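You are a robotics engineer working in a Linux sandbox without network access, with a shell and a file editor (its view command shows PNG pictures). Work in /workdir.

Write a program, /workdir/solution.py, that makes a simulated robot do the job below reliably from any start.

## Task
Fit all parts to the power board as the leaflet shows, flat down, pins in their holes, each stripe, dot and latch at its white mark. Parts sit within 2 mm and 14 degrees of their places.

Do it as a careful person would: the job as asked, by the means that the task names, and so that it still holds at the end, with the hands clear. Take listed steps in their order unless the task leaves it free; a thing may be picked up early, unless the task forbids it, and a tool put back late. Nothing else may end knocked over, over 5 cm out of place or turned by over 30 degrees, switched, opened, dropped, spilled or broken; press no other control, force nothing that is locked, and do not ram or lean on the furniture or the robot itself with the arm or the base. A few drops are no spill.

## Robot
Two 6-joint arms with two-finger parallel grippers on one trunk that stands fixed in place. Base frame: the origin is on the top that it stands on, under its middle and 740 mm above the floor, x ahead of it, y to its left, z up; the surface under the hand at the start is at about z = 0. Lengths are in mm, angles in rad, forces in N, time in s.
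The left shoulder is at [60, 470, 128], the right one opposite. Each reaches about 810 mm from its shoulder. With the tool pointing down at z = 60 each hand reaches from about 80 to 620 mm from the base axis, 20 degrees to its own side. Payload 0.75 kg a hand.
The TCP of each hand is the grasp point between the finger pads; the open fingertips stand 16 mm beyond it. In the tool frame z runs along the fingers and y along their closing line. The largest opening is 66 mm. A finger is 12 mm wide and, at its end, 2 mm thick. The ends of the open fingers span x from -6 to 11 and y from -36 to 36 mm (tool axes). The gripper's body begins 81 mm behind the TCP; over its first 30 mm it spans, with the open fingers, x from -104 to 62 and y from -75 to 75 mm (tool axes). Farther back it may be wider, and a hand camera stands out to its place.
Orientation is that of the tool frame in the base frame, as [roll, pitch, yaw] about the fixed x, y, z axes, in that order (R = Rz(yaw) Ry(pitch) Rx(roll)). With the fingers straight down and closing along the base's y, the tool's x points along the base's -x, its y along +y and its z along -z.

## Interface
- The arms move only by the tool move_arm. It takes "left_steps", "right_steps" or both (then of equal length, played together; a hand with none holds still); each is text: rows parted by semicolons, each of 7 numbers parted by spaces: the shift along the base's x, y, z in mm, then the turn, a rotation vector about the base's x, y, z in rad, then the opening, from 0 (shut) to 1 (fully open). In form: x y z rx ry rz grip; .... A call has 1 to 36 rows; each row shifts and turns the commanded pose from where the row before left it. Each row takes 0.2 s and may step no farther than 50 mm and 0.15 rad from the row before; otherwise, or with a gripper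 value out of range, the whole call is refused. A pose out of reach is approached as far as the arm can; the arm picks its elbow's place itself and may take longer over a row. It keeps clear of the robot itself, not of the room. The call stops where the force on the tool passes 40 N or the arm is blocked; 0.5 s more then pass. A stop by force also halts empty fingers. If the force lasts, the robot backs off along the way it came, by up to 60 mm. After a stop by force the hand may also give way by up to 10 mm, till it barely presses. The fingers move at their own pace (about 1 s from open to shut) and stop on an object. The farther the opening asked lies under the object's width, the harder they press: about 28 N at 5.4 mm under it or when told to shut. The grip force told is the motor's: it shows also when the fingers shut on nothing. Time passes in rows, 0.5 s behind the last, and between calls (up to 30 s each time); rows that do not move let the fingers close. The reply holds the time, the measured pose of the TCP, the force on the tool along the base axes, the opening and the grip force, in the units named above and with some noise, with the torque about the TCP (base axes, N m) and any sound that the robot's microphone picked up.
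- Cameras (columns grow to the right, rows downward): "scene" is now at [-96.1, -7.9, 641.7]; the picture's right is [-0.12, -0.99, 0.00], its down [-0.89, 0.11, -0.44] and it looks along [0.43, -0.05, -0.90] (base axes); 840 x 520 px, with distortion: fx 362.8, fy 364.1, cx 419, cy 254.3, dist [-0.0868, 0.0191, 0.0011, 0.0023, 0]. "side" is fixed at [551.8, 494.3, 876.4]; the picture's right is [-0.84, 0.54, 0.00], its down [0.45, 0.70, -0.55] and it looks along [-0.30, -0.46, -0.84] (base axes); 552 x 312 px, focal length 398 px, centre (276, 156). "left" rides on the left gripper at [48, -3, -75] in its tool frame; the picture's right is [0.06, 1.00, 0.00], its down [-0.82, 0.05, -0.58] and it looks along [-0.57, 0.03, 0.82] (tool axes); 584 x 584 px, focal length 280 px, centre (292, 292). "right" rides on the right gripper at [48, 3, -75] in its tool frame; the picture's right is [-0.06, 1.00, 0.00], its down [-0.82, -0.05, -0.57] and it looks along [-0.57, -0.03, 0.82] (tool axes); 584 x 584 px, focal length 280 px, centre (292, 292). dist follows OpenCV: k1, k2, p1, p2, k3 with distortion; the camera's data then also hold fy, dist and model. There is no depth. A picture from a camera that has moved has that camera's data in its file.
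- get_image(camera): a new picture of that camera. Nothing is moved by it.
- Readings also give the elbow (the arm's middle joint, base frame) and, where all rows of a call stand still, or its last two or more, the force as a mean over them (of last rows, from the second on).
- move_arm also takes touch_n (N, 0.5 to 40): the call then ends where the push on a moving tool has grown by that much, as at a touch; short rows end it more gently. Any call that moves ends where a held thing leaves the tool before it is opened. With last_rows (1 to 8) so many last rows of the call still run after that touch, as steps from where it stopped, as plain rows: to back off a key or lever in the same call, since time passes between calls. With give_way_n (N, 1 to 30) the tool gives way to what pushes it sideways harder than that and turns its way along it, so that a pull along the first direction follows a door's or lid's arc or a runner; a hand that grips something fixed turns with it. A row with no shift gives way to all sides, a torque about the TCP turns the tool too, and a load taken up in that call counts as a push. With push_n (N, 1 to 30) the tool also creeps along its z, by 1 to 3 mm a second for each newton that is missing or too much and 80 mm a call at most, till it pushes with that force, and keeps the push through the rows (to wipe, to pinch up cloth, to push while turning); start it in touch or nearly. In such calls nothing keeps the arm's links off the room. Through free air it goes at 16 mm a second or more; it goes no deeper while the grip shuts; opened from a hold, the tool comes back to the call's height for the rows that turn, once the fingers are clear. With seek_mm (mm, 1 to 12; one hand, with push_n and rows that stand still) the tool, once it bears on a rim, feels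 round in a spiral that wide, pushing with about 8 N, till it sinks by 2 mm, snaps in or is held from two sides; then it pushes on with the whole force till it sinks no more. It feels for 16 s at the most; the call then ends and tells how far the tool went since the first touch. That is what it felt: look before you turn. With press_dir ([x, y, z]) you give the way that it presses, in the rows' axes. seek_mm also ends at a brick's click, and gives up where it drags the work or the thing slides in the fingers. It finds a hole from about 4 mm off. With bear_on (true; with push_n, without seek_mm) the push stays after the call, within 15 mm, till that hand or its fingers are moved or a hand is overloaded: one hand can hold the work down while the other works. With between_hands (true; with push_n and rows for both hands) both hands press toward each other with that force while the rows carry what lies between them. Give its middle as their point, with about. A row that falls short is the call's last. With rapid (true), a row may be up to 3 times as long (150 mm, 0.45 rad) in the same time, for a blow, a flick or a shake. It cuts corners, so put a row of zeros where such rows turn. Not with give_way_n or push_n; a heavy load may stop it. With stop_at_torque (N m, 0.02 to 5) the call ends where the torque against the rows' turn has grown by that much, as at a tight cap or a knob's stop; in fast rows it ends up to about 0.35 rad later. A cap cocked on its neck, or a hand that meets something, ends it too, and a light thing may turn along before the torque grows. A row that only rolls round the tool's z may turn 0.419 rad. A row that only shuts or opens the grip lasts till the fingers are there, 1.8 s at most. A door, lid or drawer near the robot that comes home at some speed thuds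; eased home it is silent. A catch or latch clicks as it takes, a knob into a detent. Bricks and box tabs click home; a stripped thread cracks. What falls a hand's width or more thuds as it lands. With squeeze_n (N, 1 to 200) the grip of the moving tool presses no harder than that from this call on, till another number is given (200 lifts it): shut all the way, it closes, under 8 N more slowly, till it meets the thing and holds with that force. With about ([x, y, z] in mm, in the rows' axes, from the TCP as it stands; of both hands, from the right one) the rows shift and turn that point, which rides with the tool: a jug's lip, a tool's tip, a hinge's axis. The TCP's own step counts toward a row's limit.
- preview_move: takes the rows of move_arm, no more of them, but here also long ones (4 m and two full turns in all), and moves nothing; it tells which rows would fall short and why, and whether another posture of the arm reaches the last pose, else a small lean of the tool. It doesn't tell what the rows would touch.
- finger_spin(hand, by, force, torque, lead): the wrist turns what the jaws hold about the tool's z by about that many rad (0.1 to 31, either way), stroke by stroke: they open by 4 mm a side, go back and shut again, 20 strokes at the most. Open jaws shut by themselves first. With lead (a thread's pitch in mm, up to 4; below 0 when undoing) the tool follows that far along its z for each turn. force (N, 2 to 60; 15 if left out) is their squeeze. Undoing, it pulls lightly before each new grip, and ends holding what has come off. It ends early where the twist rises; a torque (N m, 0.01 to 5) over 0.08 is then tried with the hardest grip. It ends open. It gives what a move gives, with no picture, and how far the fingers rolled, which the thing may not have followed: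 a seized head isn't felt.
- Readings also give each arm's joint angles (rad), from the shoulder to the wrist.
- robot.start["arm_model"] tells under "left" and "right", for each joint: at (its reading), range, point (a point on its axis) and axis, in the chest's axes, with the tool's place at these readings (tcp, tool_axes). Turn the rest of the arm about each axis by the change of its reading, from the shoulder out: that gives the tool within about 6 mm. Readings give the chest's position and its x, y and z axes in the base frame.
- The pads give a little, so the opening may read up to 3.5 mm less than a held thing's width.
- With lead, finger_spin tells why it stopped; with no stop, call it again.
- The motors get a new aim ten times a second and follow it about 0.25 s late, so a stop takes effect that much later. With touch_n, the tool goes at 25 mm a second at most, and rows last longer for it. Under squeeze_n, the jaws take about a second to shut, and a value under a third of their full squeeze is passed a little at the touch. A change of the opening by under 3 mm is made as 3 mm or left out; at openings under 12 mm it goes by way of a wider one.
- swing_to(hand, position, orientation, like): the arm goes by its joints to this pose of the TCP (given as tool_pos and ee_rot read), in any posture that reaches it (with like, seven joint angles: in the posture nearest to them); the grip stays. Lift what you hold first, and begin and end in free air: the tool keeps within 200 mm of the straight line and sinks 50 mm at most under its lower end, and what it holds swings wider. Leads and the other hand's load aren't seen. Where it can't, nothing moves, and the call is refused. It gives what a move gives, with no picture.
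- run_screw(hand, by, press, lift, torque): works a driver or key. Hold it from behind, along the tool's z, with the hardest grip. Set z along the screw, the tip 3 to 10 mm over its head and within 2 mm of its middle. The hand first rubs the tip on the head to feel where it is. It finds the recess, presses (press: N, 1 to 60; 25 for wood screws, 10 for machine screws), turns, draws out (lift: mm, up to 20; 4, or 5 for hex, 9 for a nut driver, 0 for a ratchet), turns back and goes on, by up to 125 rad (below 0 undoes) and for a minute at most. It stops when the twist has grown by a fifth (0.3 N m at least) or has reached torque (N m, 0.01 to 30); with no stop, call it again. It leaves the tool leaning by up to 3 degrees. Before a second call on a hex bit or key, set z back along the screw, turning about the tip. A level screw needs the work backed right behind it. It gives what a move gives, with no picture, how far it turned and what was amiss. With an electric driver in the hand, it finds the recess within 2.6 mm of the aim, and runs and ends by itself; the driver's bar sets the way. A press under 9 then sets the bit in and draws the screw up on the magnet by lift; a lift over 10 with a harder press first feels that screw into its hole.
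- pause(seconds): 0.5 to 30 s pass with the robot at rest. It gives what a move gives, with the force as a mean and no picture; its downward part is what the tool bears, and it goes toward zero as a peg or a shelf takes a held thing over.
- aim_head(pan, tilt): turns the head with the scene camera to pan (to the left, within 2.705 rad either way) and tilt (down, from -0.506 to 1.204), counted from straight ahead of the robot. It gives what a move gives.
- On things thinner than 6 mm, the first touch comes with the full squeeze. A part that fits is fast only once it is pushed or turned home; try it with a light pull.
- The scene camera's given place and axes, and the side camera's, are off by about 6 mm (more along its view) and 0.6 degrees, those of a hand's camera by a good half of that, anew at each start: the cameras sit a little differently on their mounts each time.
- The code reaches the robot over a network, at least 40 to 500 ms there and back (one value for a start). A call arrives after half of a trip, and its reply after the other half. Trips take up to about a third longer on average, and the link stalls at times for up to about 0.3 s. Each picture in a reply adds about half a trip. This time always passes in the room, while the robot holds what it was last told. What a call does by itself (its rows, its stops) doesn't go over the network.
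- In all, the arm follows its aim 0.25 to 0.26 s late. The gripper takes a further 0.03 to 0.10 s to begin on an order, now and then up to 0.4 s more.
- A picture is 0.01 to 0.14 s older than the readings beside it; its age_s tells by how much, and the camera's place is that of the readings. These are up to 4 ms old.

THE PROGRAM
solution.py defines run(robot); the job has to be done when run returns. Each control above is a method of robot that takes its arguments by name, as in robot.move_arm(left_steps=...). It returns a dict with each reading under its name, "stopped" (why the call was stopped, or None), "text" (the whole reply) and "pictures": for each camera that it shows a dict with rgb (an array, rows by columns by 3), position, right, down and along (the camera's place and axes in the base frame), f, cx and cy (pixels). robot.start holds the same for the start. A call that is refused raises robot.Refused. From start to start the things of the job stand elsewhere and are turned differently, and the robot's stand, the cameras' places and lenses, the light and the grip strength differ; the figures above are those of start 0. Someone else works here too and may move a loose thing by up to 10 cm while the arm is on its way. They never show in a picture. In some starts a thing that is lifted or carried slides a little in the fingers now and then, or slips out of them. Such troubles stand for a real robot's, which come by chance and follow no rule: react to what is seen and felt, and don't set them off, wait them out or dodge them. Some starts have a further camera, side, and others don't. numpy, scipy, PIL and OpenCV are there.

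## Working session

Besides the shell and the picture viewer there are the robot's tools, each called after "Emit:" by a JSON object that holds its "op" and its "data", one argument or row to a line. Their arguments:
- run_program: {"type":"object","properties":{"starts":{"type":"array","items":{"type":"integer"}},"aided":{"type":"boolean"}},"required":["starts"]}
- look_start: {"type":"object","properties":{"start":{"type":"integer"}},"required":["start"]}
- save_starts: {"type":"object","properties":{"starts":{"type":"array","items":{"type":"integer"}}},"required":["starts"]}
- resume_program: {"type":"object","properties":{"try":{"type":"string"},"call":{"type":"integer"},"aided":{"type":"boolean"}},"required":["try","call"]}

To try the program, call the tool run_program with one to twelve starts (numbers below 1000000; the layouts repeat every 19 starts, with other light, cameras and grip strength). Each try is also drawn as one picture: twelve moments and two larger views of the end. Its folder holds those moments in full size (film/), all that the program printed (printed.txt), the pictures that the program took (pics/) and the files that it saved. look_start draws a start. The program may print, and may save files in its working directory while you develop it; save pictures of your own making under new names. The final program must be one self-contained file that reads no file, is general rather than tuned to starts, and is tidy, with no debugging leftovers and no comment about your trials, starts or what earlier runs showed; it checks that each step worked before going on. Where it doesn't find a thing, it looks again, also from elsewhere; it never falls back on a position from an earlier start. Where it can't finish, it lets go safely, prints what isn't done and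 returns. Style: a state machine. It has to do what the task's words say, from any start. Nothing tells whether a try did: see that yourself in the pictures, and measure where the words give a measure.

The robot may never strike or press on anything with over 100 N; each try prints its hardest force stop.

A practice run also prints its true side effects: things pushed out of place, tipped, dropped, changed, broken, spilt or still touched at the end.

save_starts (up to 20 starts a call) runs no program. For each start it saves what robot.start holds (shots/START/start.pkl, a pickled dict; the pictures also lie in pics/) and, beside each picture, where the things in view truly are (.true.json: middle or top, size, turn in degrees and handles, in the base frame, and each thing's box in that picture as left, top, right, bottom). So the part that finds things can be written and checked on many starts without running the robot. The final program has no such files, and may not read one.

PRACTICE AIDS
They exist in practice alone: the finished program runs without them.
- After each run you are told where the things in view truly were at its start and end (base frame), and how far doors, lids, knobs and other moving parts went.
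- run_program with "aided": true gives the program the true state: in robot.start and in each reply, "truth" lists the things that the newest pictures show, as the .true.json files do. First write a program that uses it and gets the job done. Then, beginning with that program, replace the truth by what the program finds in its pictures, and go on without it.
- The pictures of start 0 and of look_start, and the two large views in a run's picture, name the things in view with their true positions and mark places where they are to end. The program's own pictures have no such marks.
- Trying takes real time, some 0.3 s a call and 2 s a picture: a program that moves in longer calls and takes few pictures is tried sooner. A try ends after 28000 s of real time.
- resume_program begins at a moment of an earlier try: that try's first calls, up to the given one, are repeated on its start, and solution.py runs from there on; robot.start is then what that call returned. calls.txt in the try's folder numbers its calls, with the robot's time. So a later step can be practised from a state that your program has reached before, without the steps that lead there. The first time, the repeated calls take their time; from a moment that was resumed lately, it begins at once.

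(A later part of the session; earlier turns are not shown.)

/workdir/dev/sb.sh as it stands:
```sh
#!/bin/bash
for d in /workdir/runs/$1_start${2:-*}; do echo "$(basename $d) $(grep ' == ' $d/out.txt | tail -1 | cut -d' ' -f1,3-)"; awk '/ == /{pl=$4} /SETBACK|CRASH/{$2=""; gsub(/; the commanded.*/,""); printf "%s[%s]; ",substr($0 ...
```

Emit:
{"op": "run_program", "data": {
  "starts": [95,96,97,98,100,101,102,104,106,107,108,111]
}}

```text
start 95: the program ran to its end; ended at 1951 s after 1391 calls; force stops 0; side effects: none; picture: runs/029_start95/film.png
truly, at the start (base frame, mm): power board middle [310.0, 10.0, 19.0], turned -90.0 degrees; mains connector middle [134.0, 234.0, 5.0], turned -56.0 degrees; output connector middle [430.0, -327.0, 6.0], turned 178.0 degrees; backlight connector middle [94.0, -184.0, 5.0], turned -18.0 degrees; relay middle [70.0, 115.0, 10.0], turned -26.0 degrees; drum choke middle [164.0, -52.0, 14.0], turned -81.0 degrees; film capacitor middle [164.0, 124.0, 14.0], turned -134.0 degrees; film capacitor middle [314.0, 336.0, 9.0], turned -1.0 degrees; line choke middle [305.0, 245.0, 23.0], turned -90.0 degrees; small transformer middle [305.0, 191.0, 21.0], turned 90.0 degrees; large transformer middle [441.0, 122.0, 23.0], turned 29.0 degrees; small capacitor middle [173.0, -351.0, 7.0], turned 9.0 degrees; small capacitor middle [471.0, -191.0, 13.0], turned 84.0 degrees; small capacitor middle [447.0, -260.0, 15.0], turned 3.0 degrees; small capacitor middle [317.0, -327.0, 6.0], turned -163.0 degrees; heat sink middle [390.0, 301.0, 28.0], turned 0.0 degrees
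truly, at the end (base frame, mm): power board middle [310.0, 10.0, 19.0], turned -90.0 degrees; mains connector middle [259.0, 110.0, 28.0], turned -91.0 degrees; output connector middle [343.0, -94.0, 28.0], turned 179.0 degrees; backlight connector middle [279.0, -94.0, 28.0], turned -180.0 degrees; relay middle [316.0, 70.0, 30.0], turned -90.0 degrees; drum choke middle [260.0, -16.0, 30.0], turned -91.0 degrees; film capacitor middle [302.0, 109.0, 32.0], turned -90.0 degrees; film capacitor middle [362.0, 70.0, 32.0], turned -90.0 degrees; line choke middle [350.0, 109.0, 33.0], turned -90.0 degrees; small transformer middle [264.0, 68.0, 31.0], turned -90.0 degrees; large transformer middle [308.0, -16.0, 35.0], turned -90.0 degrees; small capacitor middle [259.0, -59.0, 32.0], turned 91.0 degrees; small capacitor middle [361.0, -59.0, 32.0], turned -86.0 degrees; small capacitor middle [328.0, -59.0, 32.0], turned -88.0 degrees; small capacitor middle [293.0, -59.0, 32.0], turned 88.0 degrees; heat sink middle [295.0, 26.0, 38.0], turned -90.0 degrees
All parts are fitted.
fitted 17 setbacks 11.0 cpu 191 rss 264

start 96: the program ran to its end; ended at 3595 s after 1999 calls; force stops 0; side effects: none; picture: runs/029_start96/film.png
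truly, at the start (base frame, mm): power board middle [360.0, -40.0, 19.0], turned -90.0 degrees; mains connector middle [185.0, 190.0, 5.0], turned -109.0 degrees; output connector middle [441.0, -329.0, 18.0], turned -90.0 degrees; backlight connector middle [261.0, -451.0, 5.0], turned -168.0 degrees; relay middle [173.0, 120.0, 10.0], turned -78.0 degrees; drum choke middle [240.0, -36.0, 15.0], turned -97.0 degrees; film capacitor middle [202.0, 41.0, 10.0], turned 71.0 degrees; film capacitor middle [355.0, 249.0, 22.0], turned 0.0 degrees; line choke middle [355.0, 195.0, 23.0], turned -90.0 degrees; small transformer middle [326.0, 137.0, 21.0], turned -123.0 degrees; large transformer middle [490.0, 137.0, 24.0], turned 146.0 degrees; small capacitor middle [152.0, -369.0, 7.0], turned 24.0 degrees; small capacitor middle [499.0, -116.0, 14.0], turned 103.0 degrees; small capacitor middle [470.0, -369.0, 8.0], turned -180.0 degrees; small capacitor middle [515.0, -325.0, 12.0], turned 66.0 degrees; heat sink middle [484.0, 244.0, 27.0], turned 103.0 degrees
truly, at the end (base frame, mm): power board middle [358.0, -38.0, 19.0], turned -90.0 degrees; mains connector middle [307.0, 62.0, 28.0], turned -90.0 degrees; output connector middle [390.0, -142.0, 28.0], turned 180.0 degrees; backlight connector middle [326.0, -143.0, 28.0], turned -180.0 degrees; relay middle [364.0, 21.0, 30.0], turned -90.0 degrees; drum choke middle [308.0, -65.0, 30.0], turned 90.0 degrees; film capacitor middle [350.0, 60.0, 32.0], turned 90.0 degrees; film capacitor middle [410.0, 21.0, 32.0], turned -89.0 degrees; line choke middle [397.0, 61.0, 33.0], turned 90.0 degrees; small transformer middle [312.0, 19.0, 31.0], turned -90.0 degrees; large transformer middle [355.0, -64.0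, 35.0], turned -90.0 degrees; small capacitor middle [341.0, -107.0, 32.0], turned 84.0 degrees; small capacitor middle [408.0, -108.0, 32.0], turned -87.0 degrees; small capacitor middle [375.0, -107.0, 32.0], turned -93.0 degrees; small capacitor middle [307.0, -107.0, 32.0], turned 87.0 degrees; heat sink middle [342.0, -22.0, 38.0], turned -90.0 degrees
All parts are fitted.
fitted 17 setbacks 22.0 cpu 326 rss 311

start 97: the program ran to its end; ended at 2713 s after 1323 calls; force stops 0; side effects: none; picture: runs/029_start97/film.png
truly, at the start (base frame, mm): power board middle [360.0, 10.0, 19.0], turned -90.0 degrees; mains connector middle [204.0, 296.0, 8.0], turned -104.0 degrees; output connector middle [318.0, -269.0, 19.0], turned -11.0 degrees; backlight connector middle [188.0, -274.0, 5.0], turned -131.0 degrees; relay middle [270.0, 191.0, 20.0], turned 0.0 degrees; drum choke middle [218.0, 148.0, 14.0], turned 170.0 degrees; film capacitor middle [240.0, 16.0, 14.0], turned 80.0 degrees; film capacitor middle [355.0, 299.0, 22.0], turned 0.0 degrees; line choke middle [355.0, 245.0, 23.0], turned -90.0 degrees; small transformer middle [388.0, 198.0, 21.0], turned -90.0 degrees; large transformer middle [488.0, 194.0, 24.0], turned 108.0 degrees; small capacitor middle [209.0, -345.0, 7.0], turned -77.0 degrees; small capacitor middle [321.0, -178.0, 23.0], turned 0.0 degrees; small capacitor middle [355.0, -225.0, 22.0], turned 0.0 degrees; small capacitor middle [506.0, -316.0, 13.0], turned -175.0 degrees; heat sink middle [466.0, 361.0, 9.0], turned -24.0 degrees
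truly, at the end (base frame, mm): power board middle [359.0, 12.0, 19.0], turned -89.0 degrees; mains connector middle [307.0, 111.0, 28.0], turned -89.0 degrees; output connector middle [391.0, -93.0, 28.0], turned -180.0 degrees; backlight connector middle [328.0, -93.0, 28.0], turned -179.0 degrees; relay middle [365.0, 71.0, 30.0], turned -89.0 degrees; drum choke middle [309.0, -15.0, 30.0], turned 89.0 degrees; film capacitor middle [349.0, 111.0, 32.0], turned -89.0 degrees; film capacitor middle [410.0, 72.0, 32.0], turned -90.0 degrees; line choke middle [398.0, 111.0, 33.0], turned -89.0 degrees; small transformer middle [313.0, 69.0, 31.0], turned -89.0 degrees; large transformer middle [357.0, -14.0, 35.0], turned -89.0 degrees; small capacitor middle [309.0, -58.0, 32.0], turned 92.0 degrees; small capacitor middle [410.0, -57.0, 32.0], turned -89.0 degrees; small capacitor middle [377.0, -57.0, 32.0], turned -82.0 degrees; small capacitor middle [342.0, -58.0, 32.0], turned 90.0 degrees; heat sink middle [343.0, 27.0, 38.0], turned -89.0 degrees
All parts are fitted.
fitted 17 setbacks 6.0 cpu 180 rss 271

start 98: the program ran to its end; ended at 2487 s after 1388 calls; force stops 0; side effects: none; picture: runs/029_start98/film.png
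truly, at the start (base frame, mm): power board middle [310.0, 10.0, 19.0], turned -90.0 degrees; mains connector middle [196.0, 336.0, 8.0], turned 179.0 degrees; output connector middle [312.0, -328.0, 6.0], turned 11.0 degrees; backlight connector middle [188.0, -410.0, 5.0], turned -10.0 degrees; relay middle [180.0, 195.0, 20.0], turned 35.0 degrees; drum choke middle [180.0, 36.0, 14.0], turned 37.0 degrees; film capacitor middle [154.0, 338.0, 10.0], turned 107.0 degrees; film capacitor middle [343.0, 260.0, 20.0], turned 177.0 degrees; line choke middle [305.0, 245.0, 23.0], turned -90.0 degrees; small transformer middle [438.0, -69.0, 19.0], turned -34.0 degrees; large transformer middle [438.0, 42.0, 23.0], turned 135.0 degrees; small capacitor middle [94.0, -193.0, 7.0], turned 110.0 degrees; small capacitor middle [357.0, -175.0, 23.0], turned -174.0 degrees; small capacitor middle [443.0, -291.0, 14.0], turned 45.0 degrees; small capacitor middle [364.0, -284.0, 23.0], turned -106.0 degrees; heat sink middle [314.0, 364.0, 9.0], turned 16.0 degrees
truly, at the end (base frame, mm): power board middle [309.0, 9.0, 19.0], turned -90.0 degrees; mains connector middle [259.0, 110.0, 28.0], turned -90.0 degrees; output connector middle [341.0, -95.0, 28.0], turned 180.0 degrees; backlight connector middle [277.0, -95.0, 28.0], turned 180.0 degrees; relay middle [316.0, 69.0, 30.0], turned -90.0 degrees; drum choke middle [259.0, -16.0, 30.0], turned 90.0 degrees; film capacitor middle [362.0, 69.0, 32.0], turned 90.0 degrees; film capacitor middle [302.0, 108.0, 32.0], turned 90.0 degrees; line choke middle [350.0, 107.0, 33.0], turned -90.0 degrees; small transformer middle [264.0, 68.0, 31.0], turned -91.0 degrees; large transformer middle [308.0, -17.0, 35.0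], turned -90.0 degrees; small capacitor middle [292.0, -60.0, 32.0], turned 93.0 degrees; small capacitor middle [360.0, -60.0, 32.0], turned -93.0 degrees; small capacitor middle [259.0, -59.0, 32.0], turned 92.0 degrees; small capacitor middle [327.0, -60.0, 32.0], turned -86.0 degrees; heat sink middle [294.0, 25.0, 38.0], turned -90.0 degrees
All parts are fitted.
fitted 17 setbacks 10.0 cpu 179 rss 266

start 100: the program ran to its end; ended at 2865 s after 1570 calls; force stops 0; side effects: none; picture: runs/029_start100/film.png
truly, at the start (base frame, mm): power board middle [360.0, -40.0, 19.0], turned -90.0 degrees; mains connector middle [223.0, 183.0, 14.0], turned -135.0 degrees; output connector middle [492.0, -270.0, 13.0], turned 106.0 degrees; backlight connector middle [196.0, -355.0, 5.0], turned 150.0 degrees; relay middle [204.0, 307.0, 8.0], turned 43.0 degrees; drum choke middle [238.0, -181.0, 14.0], turned -45.0 degrees; film capacitor middle [227.0, -42.0, 14.0], turned 73.0 degrees; film capacitor middle [355.0, 249.0, 22.0], turned 0.0 degrees; line choke middle [353.0, 301.0, 11.0], turned -86.0 degrees; small transformer middle [355.0, 141.0, 21.0], turned 90.0 degrees; large transformer middle [482.0, 149.0, 25.0], turned -42.0 degrees; small capacitor middle [155.0, -273.0, 7.0], turned 163.0 degrees; small capacitor middle [482.0, -203.0, 17.0], turned 77.0 degrees; small capacitor middle [524.0, -319.0, 6.0], turned 176.0 degrees; small capacitor middle [398.0, -323.0, 23.0], turned -45.0 degrees; heat sink middle [445.0, 320.0, 9.0], turned 173.0 degrees
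truly, at the end (base frame, mm): power board middle [361.0, -40.0, 19.0], turned -90.0 degrees; mains connector middle [311.0, 60.0, 28.0], turned -90.0 degrees; output connector middle [393.0, -144.0, 28.0], turned -180.0 degrees; backlight connector middle [330.0, -144.0, 28.0], turned -179.0 degrees; relay middle [367.0, 21.0, 30.0], turned -90.0 degrees; drum choke middle [311.0, -66.0, 30.0], turned -90.0 degrees; film capacitor middle [353.0, 59.0, 32.0], turned -90.0 degrees; film capacitor middle [414.0, 20.0, 32.0], turned 90.0 degrees; line choke middle [401.0, 59.0, 33.0], turned -90.0 degrees; small transformer middle [315.0, 18.0, 31.0], turned -90.0 degrees; large transformer middle [359.0, -66.0, 35.0], turned -90.0 degrees; small capacitor middle [344.0, -108.0, 32.0], turned 87.0 degrees; small capacitor middle [412.0, -108.0, 32.0], turned -89.0 degrees; small capacitor middle [310.0, -109.0, 32.0], turned 89.0 degrees; small capacitor middle [378.0, -109.0, 32.0], turned -89.0 degrees; heat sink middle [346.0, -24.0, 38.0], turned -90.0 degrees
All parts are fitted.
fitted 17 setbacks 12.0 cpu 207 rss 265

start 101: the program ran to its end; ended at 2917 s after 1655 calls; force stops 2, the hardest at 45 N; side effects: none; picture: runs/029_start101/film.png
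truly, at the start (base frame, mm): power board middle [360.0, -40.0, 19.0], turned -90.0 degrees; mains connector middle [245.0, 66.0, 13.0], turned -43.0 degrees; output connector middle [488.0, -375.0, 5.0], turned -166.0 degrees; backlight connector middle [230.0, -267.0, 18.0], turned -24.0 degrees; relay middle [227.0, 115.0, 18.0], turned 12.0 degrees; drum choke middle [225.0, -124.0, 14.0], turned 81.0 degrees; film capacitor middle [161.0, 87.0, 6.0], turned -166.0 degrees; film capacitor middle [468.0, 286.0, 13.0], turned 30.0 degrees; line choke middle [355.0, 195.0, 23.0], turned -90.0 degrees; small transformer middle [458.0, 145.0, 21.0], turned -54.0 degrees; large transformer middle [484.0, 68.0, 23.0], turned -105.0 degrees; small capacitor middle [234.0, -371.0, 6.0], turned 30.0 degrees; small capacitor middle [355.0, -221.0, 22.0], turned -90.0 degrees; small capacitor middle [481.0, -333.0, 17.0], turned 83.0 degrees; small capacitor middle [414.0, -336.0, 23.0], turned -180.0 degrees; heat sink middle [362.0, 285.0, 16.0], turned -180.0 degrees
truly, at the end (base frame, mm): power board middle [358.0, -40.0, 19.0], turned -90.0 degrees; mains connector middle [307.0, 59.0, 28.0], turned -90.0 degrees; output connector middle [390.0, -144.0, 28.0], turned -180.0 degrees; backlight connector middle [327.0, -144.0, 28.0], turned -179.0 degrees; relay middle [363.0, 20.0, 30.0], turned -90.0 degrees; drum choke middle [308.0, -66.0, 30.0], turned -88.0 degrees; film capacitor middle [349.0, 59.0, 32.0], turned -90.0 degrees; film capacitor middle [409.0, 20.0, 32.0], turned 90.0 degrees; line choke middle [398.0, 60.0, 33.0], turned 90.0 degrees; small transformer middle [312.0, 17.0, 31.0], turned -89.0 degrees; large transformer middle [356.0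, -66.0, 35.0], turned -90.0 degrees; small capacitor middle [307.0, -109.0, 32.0], turned 90.0 degrees; small capacitor middle [409.0, -108.0, 32.0], turned -88.0 degrees; small capacitor middle [341.0, -109.0, 32.0], turned 94.0 degrees; small capacitor middle [375.0, -108.0, 32.0], turned -91.0 degrees; heat sink middle [342.0, -24.0, 38.0], turned -89.0 degrees
All parts are fitted.
fitted 17 setbacks 13.5 cpu 206 rss 272

start 102: the program ran to its end; ended at 2828 s after 1583 calls; force stops 0; side effects: none; picture: runs/029_start102/film.png
truly, at the start (base frame, mm): power board middle [310.0, 10.0, 19.0], turned -90.0 degrees; mains connector middle [142.0, 327.0, 6.0], turned 107.0 degrees; output connector middle [429.0, -329.0, 6.0], turned -5.0 degrees; backlight connector middle [203.0, -342.0, 5.0], turned 47.0 degrees; relay middle [169.0, 73.0, 18.0], turned -14.0 degrees; drum choke middle [126.0, 14.0, 7.0], turned -141.0 degrees; film capacitor middle [156.0, -61.0, 12.0], turned -9.0 degrees; film capacitor middle [460.0, 281.0, 14.0], turned -84.0 degrees; line choke middle [305.0, 245.0, 23.0], turned -90.0 degrees; small transformer middle [366.0, 173.0, 21.0], turned -1.0 degrees; large transformer middle [432.0, 194.0, 25.0], turned 160.0 degrees; small capacitor middle [133.0, -244.0, 7.0], turned 29.0 degrees; small capacitor middle [420.0, 130.0, 15.0], turned -30.0 degrees; small capacitor middle [393.0, -321.0, 7.0], turned 83.0 degrees; small capacitor middle [469.0, -236.0, 6.0], turned 16.0 degrees; heat sink middle [390.0, 302.0, 28.0], turned 0.0 degrees
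truly, at the end (base frame, mm): power board middle [310.0, 10.0, 19.0], turned -90.0 degrees; mains connector middle [259.0, 110.0, 28.0], turned -89.0 degrees; output connector middle [343.0, -94.0, 28.0], turned -179.0 degrees; backlight connector middle [278.0, -94.0, 28.0], turned -180.0 degrees; relay middle [316.0, 71.0, 30.0], turned -90.0 degrees; drum choke middle [260.0, -15.0, 30.0], turned -82.0 degrees; film capacitor middle [301.0, 109.0, 32.0], turned 90.0 degrees; film capacitor middle [361.0, 71.0, 32.0], turned -90.0 degrees; line choke middle [349.0, 109.0, 33.0], turned -90.0 degrees; small transformer middle [264.0, 68.0, 31.0], turned -90.0 degrees; large transformer middle [308.0, -16.0, 35.0], turned -90.0 degrees; small capacitor middle [293.0, -59.0, 32.0], turned 94.0 degrees; small capacitor middle [361.0, -58.0, 32.0], turned -87.0 degrees; small capacitor middle [259.0, -59.0, 32.0], turned 89.0 degrees; small capacitor middle [327.0, -58.0, 32.0], turned -86.0 degrees; heat sink middle [294.0, 27.0, 38.0], turned -90.0 degrees
All parts are fitted.
fitted 17 setbacks 10.5 cpu 214 rss 269

start 104: the program ran to its end; ended at 2264 s after 1495 calls; force stops 0; side effects: none; picture: runs/029_start104/film.png
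truly, at the start (base frame, mm): power board middle [310.0, 10.0, 19.0], turned -90.0 degrees; mains connector middle [202.0, 356.0, 9.0], turned 0.0 degrees; output connector middle [471.0, -290.0, 9.0], turned -73.0 degrees; backlight connector middle [125.0, -336.0, 5.0], turned 50.0 degrees; relay middle [98.0, 258.0, 10.0], turned -8.0 degrees; drum choke middle [82.0, -107.0, 7.0], turned 25.0 degrees; film capacitor middle [165.0, 16.0, 14.0], turned -17.0 degrees; film capacitor middle [305.0, 299.0, 22.0], turned 0.0 degrees; line choke middle [305.0, 245.0, 23.0], turned -90.0 degrees; small transformer middle [305.0, 191.0, 21.0], turned 90.0 degrees; large transformer middle [437.0, 181.0, 25.0], turned -47.0 degrees; small capacitor middle [228.0, -327.0, 6.0], turned -1.0 degrees; small capacitor middle [421.0, -76.0, 14.0], turned -139.0 degrees; small capacitor middle [305.0, -225.0, 22.0], turned 0.0 degrees; small capacitor middle [268.0, -315.0, 12.0], turned 169.0 degrees; heat sink middle [390.0, 302.0, 28.0], turned 0.0 degrees
truly, at the end (base frame, mm): power board middle [304.0, 7.0, 19.0], turned -90.0 degrees; mains connector middle [253.0, 107.0, 28.0], turned -90.0 degrees; output connector middle [337.0, -97.0, 28.0], turned -180.0 degrees; backlight connector middle [272.0, -97.0, 28.0], turned -180.0 degrees; relay middle [310.0, 67.0, 30.0], turned -90.0 degrees; drum choke middle [254.0, -18.0, 30.0], turned 81.0 degrees; film capacitor middle [296.0, 106.0, 32.0], turned 90.0 degrees; film capacitor middle [356.0, 68.0, 32.0], turned 90.0 degrees; line choke middle [344.0, 106.0, 33.0], turned 90.0 degrees; small transformer middle [258.0, 65.0, 31.0], turned -90.0 degrees; large transformer middle [303.0, -19.0, 35.0], turned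 -90.0 degrees; small capacitor middle [253.0, -62.0, 32.0], turned 93.0 degrees; small capacitor middle [355.0, -62.0, 32.0], turned -90.0 degrees; small capacitor middle [321.0, -62.0, 32.0], turned -89.0 degrees; small capacitor middle [287.0, -61.0, 32.0], turned 86.0 degrees; heat sink middle [288.0, 23.0, 38.0], turned -90.0 degrees
All parts are fitted.
fitted 17 setbacks 12.0 cpu 199 rss 269

start 106: the program ran to its end; ended at 2745 s after 1557 calls; force stops 0; side effects: none; picture: runs/029_start106/film.png
truly, at the start (base frame, mm): power board middle [360.0, -40.0, 19.0], turned -90.0 degrees; mains connector middle [118.0, 158.0, 5.0], turned -74.0 degrees; output connector middle [499.0, -310.0, 13.0], turned 127.0 degrees; backlight connector middle [293.0, -415.0, 5.0], turned -4.0 degrees; relay middle [197.0, 209.0, 10.0], turned -5.0 degrees; drum choke middle [157.0, -165.0, 7.0], turned -156.0 degrees; film capacitor middle [194.0, 168.0, 9.0], turned 41.0 degrees; film capacitor middle [309.0, 272.0, 20.0], turned 93.0 degrees; line choke middle [355.0, 195.0, 23.0], turned -90.0 degrees; small transformer middle [429.0, 137.0, 21.0], turned -110.0 degrees; large transformer middle [517.0, 24.0, 20.0], turned 152.0 degrees; small capacitor middle [227.0, -265.0, 17.0], turned -89.0 degrees; small capacitor middle [474.0, -173.0, 14.0], turned -8.0 degrees; small capacitor middle [318.0, -333.0, 23.0], turned 0.0 degrees; small capacitor middle [483.0, -388.0, 7.0], turned 168.0 degrees; heat sink middle [440.0, 252.0, 28.0], turned 0.0 degrees
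truly, at the end (base frame, mm): power board middle [359.0, -40.0, 19.0], turned -90.0 degrees; mains connector middle [308.0, 60.0, 28.0], turned -90.0 degrees; output connector middle [393.0, -143.0, 28.0], turned -179.0 degrees; backlight connector middle [329.0, -145.0, 28.0], turned -180.0 degrees; relay middle [365.0, 20.0, 30.0], turned -89.0 degrees; drum choke middle [310.0, -67.0, 30.0], turned -87.0 degrees; film capacitor middle [351.0, 59.0, 32.0], turned -89.0 degrees; film capacitor middle [412.0, 20.0, 32.0], turned 90.0 degrees; line choke middle [398.0, 59.0, 33.0], turned 90.0 degrees; small transformer middle [313.0, 18.0, 31.0], turned -89.0 degrees; large transformer middle [358.0, -65.0, 35.0], turned -90.0 degrees; small capacitor middle [377.0, -109.0, 32.0], turned -88.0 degrees; small capacitor middle [411.0, -109.0, 32.0], turned -88.0 degrees; small capacitor middle [343.0, -109.0, 32.0], turned 89.0 degrees; small capacitor middle [309.0, -109.0, 32.0], turned 89.0 degrees; heat sink middle [344.0, -25.0, 38.0], turned -89.0 degrees
All parts are fitted.
fitted 17 setbacks 12.5 cpu 222 rss 266

start 107: the program ran to its end; ended at 2591 s after 1510 calls; force stops 0; side effects: none; picture: runs/029_start107/film.png
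truly, at the start (base frame, mm): power board middle [360.0, -40.0, 19.0], turned -90.0 degrees; mains connector middle [158.0, 118.0, 5.0], turned 34.0 degrees; output connector middle [485.0, -382.0, 13.0], turned 128.0 degrees; backlight connector middle [194.0, -311.0, 9.0], turned 120.0 degrees; relay middle [247.0, 42.0, 18.0], turned 114.0 degrees; drum choke middle [219.0, -242.0, 14.0], turned 2.0 degrees; film capacitor middle [164.0, 177.0, 6.0], turned -72.0 degrees; film capacitor middle [510.0, 220.0, 14.0], turned -97.0 degrees; line choke middle [298.0, 301.0, 8.0], turned 16.0 degrees; small transformer middle [520.0, 33.0, 11.0], turned 121.0 degrees; large transformer middle [477.0, 140.0, 25.0], turned -158.0 degrees; small capacitor middle [267.0, -410.0, 7.0], turned -45.0 degrees; small capacitor middle [465.0, -107.0, 14.0], turned -154.0 degrees; small capacitor middle [360.0, -369.0, 8.0], turned -178.0 degrees; small capacitor middle [526.0, -315.0, 7.0], turned 179.0 degrees; heat sink middle [401.0, 310.0, 9.0], turned 24.0 degrees
truly, at the end (base frame, mm): power board middle [361.0, -40.0, 19.0], turned -90.0 degrees; mains connector middle [310.0, 60.0, 28.0], turned -91.0 degrees; output connector middle [393.0, -144.0, 28.0], turned 180.0 degrees; backlight connector middle [329.0, -144.0, 28.0], turned -180.0 degrees; relay middle [367.0, 19.0, 30.0], turned -90.0 degrees; drum choke middle [311.0, -67.0, 30.0], turned 90.0 degrees; film capacitor middle [413.0, 19.0, 32.0], turned -90.0 degrees; film capacitor middle [353.0, 59.0, 32.0], turned -90.0 degrees; line choke middle [401.0, 59.0, 33.0], turned -90.0 degrees; small transformer middle [315.0, 18.0, 31.0], turned -90.0 degrees; large transformer middle [359.0, -67.0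, 35.0], turned -90.0 degrees; small capacitor middle [310.0, -109.0, 32.0], turned 92.0 degrees; small capacitor middle [412.0, -109.0, 32.0], turned -93.0 degrees; small capacitor middle [344.0, -110.0, 32.0], turned 91.0 degrees; small capacitor middle [377.0, -109.0, 32.0], turned -88.0 degrees; heat sink middle [345.0, -25.0, 38.0], turned -90.0 degrees
All parts are fitted.
fitted 17 setbacks 12.5 cpu 200 rss 266

start 108: the program ran to its end; ended at 2452 s after 1506 calls; force stops 0; side effects: none; picture: runs/029_start108/film.png
truly, at the start (base frame, mm): power board middle [360.0, -40.0, 19.0], turned -90.0 degrees; mains connector middle [218.0, 197.0, 13.0], turned 149.0 degrees; output connector middle [486.0, -383.0, 6.0], turned 0.0 degrees; backlight connector middle [299.0, -404.0, 5.0], turned -6.0 degrees; relay middle [177.0, 80.0, 10.0], turned 43.0 degrees; drum choke middle [173.0, -188.0, 7.0], turned 5.0 degrees; film capacitor middle [203.0, 281.0, 11.0], turned -128.0 degrees; film capacitor middle [319.0, 300.0, 12.0], turned -166.0 degrees; line choke middle [355.0, 195.0, 23.0], turned -90.0 degrees; small transformer middle [483.0, 152.0, 20.0], turned -56.0 degrees; large transformer middle [491.0, 89.0, 23.0], turned 71.0 degrees; small capacitor middle [222.0, -418.0, 7.0], turned -43.0 degrees; small capacitor middle [401.0, -207.0, 23.0], turned 180.0 degrees; small capacitor middle [322.0, -275.0, 23.0], turned 31.0 degrees; small capacitor middle [499.0, -259.0, 14.0], turned 131.0 degrees; heat sink middle [438.0, 304.0, 9.0], turned 48.0 degrees
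truly, at the end (base frame, mm): power board middle [359.0, -40.0, 19.0], turned -90.0 degrees; mains connector middle [308.0, 60.0, 28.0], turned -90.0 degrees; output connector middle [391.0, -145.0, 28.0], turned 180.0 degrees; backlight connector middle [327.0, -144.0, 28.0], turned -180.0 degrees; relay middle [366.0, 20.0, 30.0], turned -91.0 degrees; drum choke middle [309.0, -66.0, 30.0], turned -91.0 degrees; film capacitor middle [411.0, 20.0, 32.0], turned -90.0 degrees; film capacitor middle [351.0, 58.0, 32.0], turned -90.0 degrees; line choke middle [399.0, 59.0, 33.0], turned 89.0 degrees; small transformer middle [313.0, 18.0, 31.0], turned -90.0 degrees; large transformer middle [357.0, -66.0, 35.0], turned -90.0 degrees; small capacitor middle [308.0, -109.0, 32.0], turned 95.0 degrees; small capacitor middle [410.0, -110.0, 32.0], turned -86.0 degrees; small capacitor middle [376.0, -109.0, 32.0], turned -93.0 degrees; small capacitor middle [341.0, -110.0, 32.0], turned 87.0 degrees; heat sink middle [343.0, -24.0, 38.0], turned -90.0 degrees
All parts are fitted.
fitted 17 setbacks 11.5 cpu 206 rss 269

start 111: the program ran to its end; ended at 2095 s after 1332 calls; force stops 0; side effects: none; picture: runs/029_start111/film.png
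truly, at the start (base frame, mm): power board middle [360.0, -40.0, 19.0], turned -90.0 degrees; mains connector middle [239.0, 139.0, 19.0], turned 177.0 degrees; output connector middle [490.0, -335.0, 13.0], turned 77.0 degrees; backlight connector middle [303.0, -400.0, 5.0], turned -27.0 degrees; relay middle [151.0, 76.0, 10.0], turned 161.0 degrees; drum choke middle [198.0, 41.0, 6.0], turned 173.0 degrees; film capacitor middle [243.0, -94.0, 14.0], turned 150.0 degrees; film capacitor middle [355.0, 249.0, 22.0], turned 0.0 degrees; line choke middle [361.0, 305.0, 8.0], turned 9.0 degrees; small transformer middle [478.0, -32.0, 19.0], turned -128.0 degrees; large transformer middle [479.0, -94.0, 23.0], turned 87.0 degrees; small capacitor middle [180.0, -265.0, 7.0], turned 7.0 degrees; small capacitor middle [355.0, -221.0, 22.0], turned -90.0 degrees; small capacitor middle [436.0, -376.0, 7.0], turned 92.0 degrees; small capacitor middle [519.0, -277.0, 8.0], turned -90.0 degrees; heat sink middle [440.0, 252.0, 28.0], turned 0.0 degrees
truly, at the end (base frame, mm): power board middle [360.0, -39.0, 19.0], turned -90.0 degrees; mains connector middle [310.0, 61.0, 28.0], turned -90.0 degrees; output connector middle [393.0, -143.0, 28.0], turned -179.0 degrees; backlight connector middle [328.0, -144.0, 28.0], turned -180.0 degrees; relay middle [366.0, 20.0, 30.0], turned -90.0 degrees; drum choke middle [310.0, -65.0, 30.0], turned -87.0 degrees; film capacitor middle [352.0, 60.0, 32.0], turned -90.0 degrees; film capacitor middle [412.0, 21.0, 32.0], turned -90.0 degrees; line choke middle [400.0, 60.0, 33.0], turned 90.0 degrees; small transformer middle [314.0, 19.0, 31.0], turned -89.0 degrees; large transformer middle [358.0, -66.0, 35.0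], turned -90.0 degrees; small capacitor middle [343.0, -109.0, 32.0], turned 90.0 degrees; small capacitor middle [412.0, -108.0, 32.0], turned -91.0 degrees; small capacitor middle [309.0, -108.0, 32.0], turned 92.0 degrees; small capacitor middle [377.0, -108.0, 32.0], turned -93.0 degrees; heat sink middle [344.0, -24.0, 38.0], turned -90.0 degrees
All parts are fitted.
fitted 17 setbacks 9.0 cpu 192 rss 267
```

```bash
cd /workdir; bash dev/sb.sh 029; cd dev; export PYTHONPATH=.:../tmp:$PYTHONPATH; python3 endv.py 029 "{95:(310,10,-90),96:(358,-38,-90),97:(359,12,-89),98:(309,9,-90),100:(361,-40,-90),101:(358,-40,-90),102:(310,10,-90),104:(304,7,-90),106:(359,-40,-90),107:(361,-40,-90),108:(359,-40,-90),111:(360,-39,-90)}"; python3 -c "
import cv2,numpy as np
a=[cv2.imread(f'/workdir/tmp/end{k}.png') for k in (0,1)]
t=[im[r*260:(r+1)*260,c*320:(c+1)*320] for im in a for r in range(3) for c in range(4)]
cv2.imwrite('/workdir/tmp/a.png',cv2.resize(np.vstack([np.hstack(t[i:i+6]) for i in range(0,24,6)]),None,fx=.72,fy=.72,interpolation=cv2.INTER_AREA))"
```

```text
029_start100 1569 finish Q1 t=2860 cpu=207 real=6147
648 grasp it is not where it was[CX1]; 1541 review[Q1]; 
029_start101 1654 finish Q1 t=2912 cpu=205 real=6928
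385 check nosit[K1]; 987 grasp stopped in row 1 (right hand): the force on the tool passed[C4]; 1105 stand nodrop[C4]; 1159 stand stopped in row 4 (right hand): the force on the tool passe[C4]; 1626 review[Q1]; 
029_start102 1582 finish Q1 t=2821 cpu=214 real=7272
659 stand nodrop[CX1]; 1560 review[Q1]; 
029_start104 1494 finish Q1 t=2260 cpu=199 real=5003
526 insert no straight way[L2]; 589 insert nodrop[L2]; 733 shun[CX1]; 1474 review[Q1]; 
029_start106 1556 finish Q1 t=2737 cpu=222 real=6816
302 carry stopped in row 17 (right hand): the held thing left the too[L2]; 1292 shun[C1]; 1540 review[Q1]; 
029_start107 1509 finish C1 t=2585 cpu=200 real=5313
1466 review[Q1]; 1487 review[C1]; 
029_start108 1505 finish Q1 t=2447 cpu=206 real=5475
1483 review[Q1]; 
029_start111 1331 finish Q1 t=2091 cpu=192 real=4348
1309 review[Q1]; 
029_start95 1390 finish Q1 t=1943 cpu=191 real=4254
1364 review[Q1]; 
029_start96 1998 finish C5 t=3588 cpu=326 real=7962
355 stand nodrop[L2]; 414 stand nodrop[L2]; 1033 grasp the fingers shut on nothing[C3]; 1047 grasp no way to grip it[C3]; 1054 grasp no way to grip it[C3]; 1061 grasp no way to grip it[C3]; 1258 grasp no way to grip it[C5]; 1265 grasp no way to grip it[C5]; 1272 grasp no way to grip it[C5]; 1280 grasp no way to grip it[C5]; 1287 grasp no way to grip it[C5]; 1294 grasp no way to grip it[C5]; 1301 grasp no way to grip it[C5]; 1308 grasp no way to grip it[C5]; 1315 grasp no way to grip it[C5]; 1322 grasp no way to grip it[C5]; 1437 stand nodrop[C1]; 1786 review[Q1]; 1955 insert nodrop[C5]; 1976 review[C5]; 
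029_start97 1322 finish Q1 t=2709 cpu=180 real=6426
1304 review[Q1]; 
029_start98 1387 finish Q1 t=2482 cpu=179 real=5765
323 grasp the fingers did not get down[L2]; 716 grasp it is not where it was[T1]; 1367 review[Q1]; 
```

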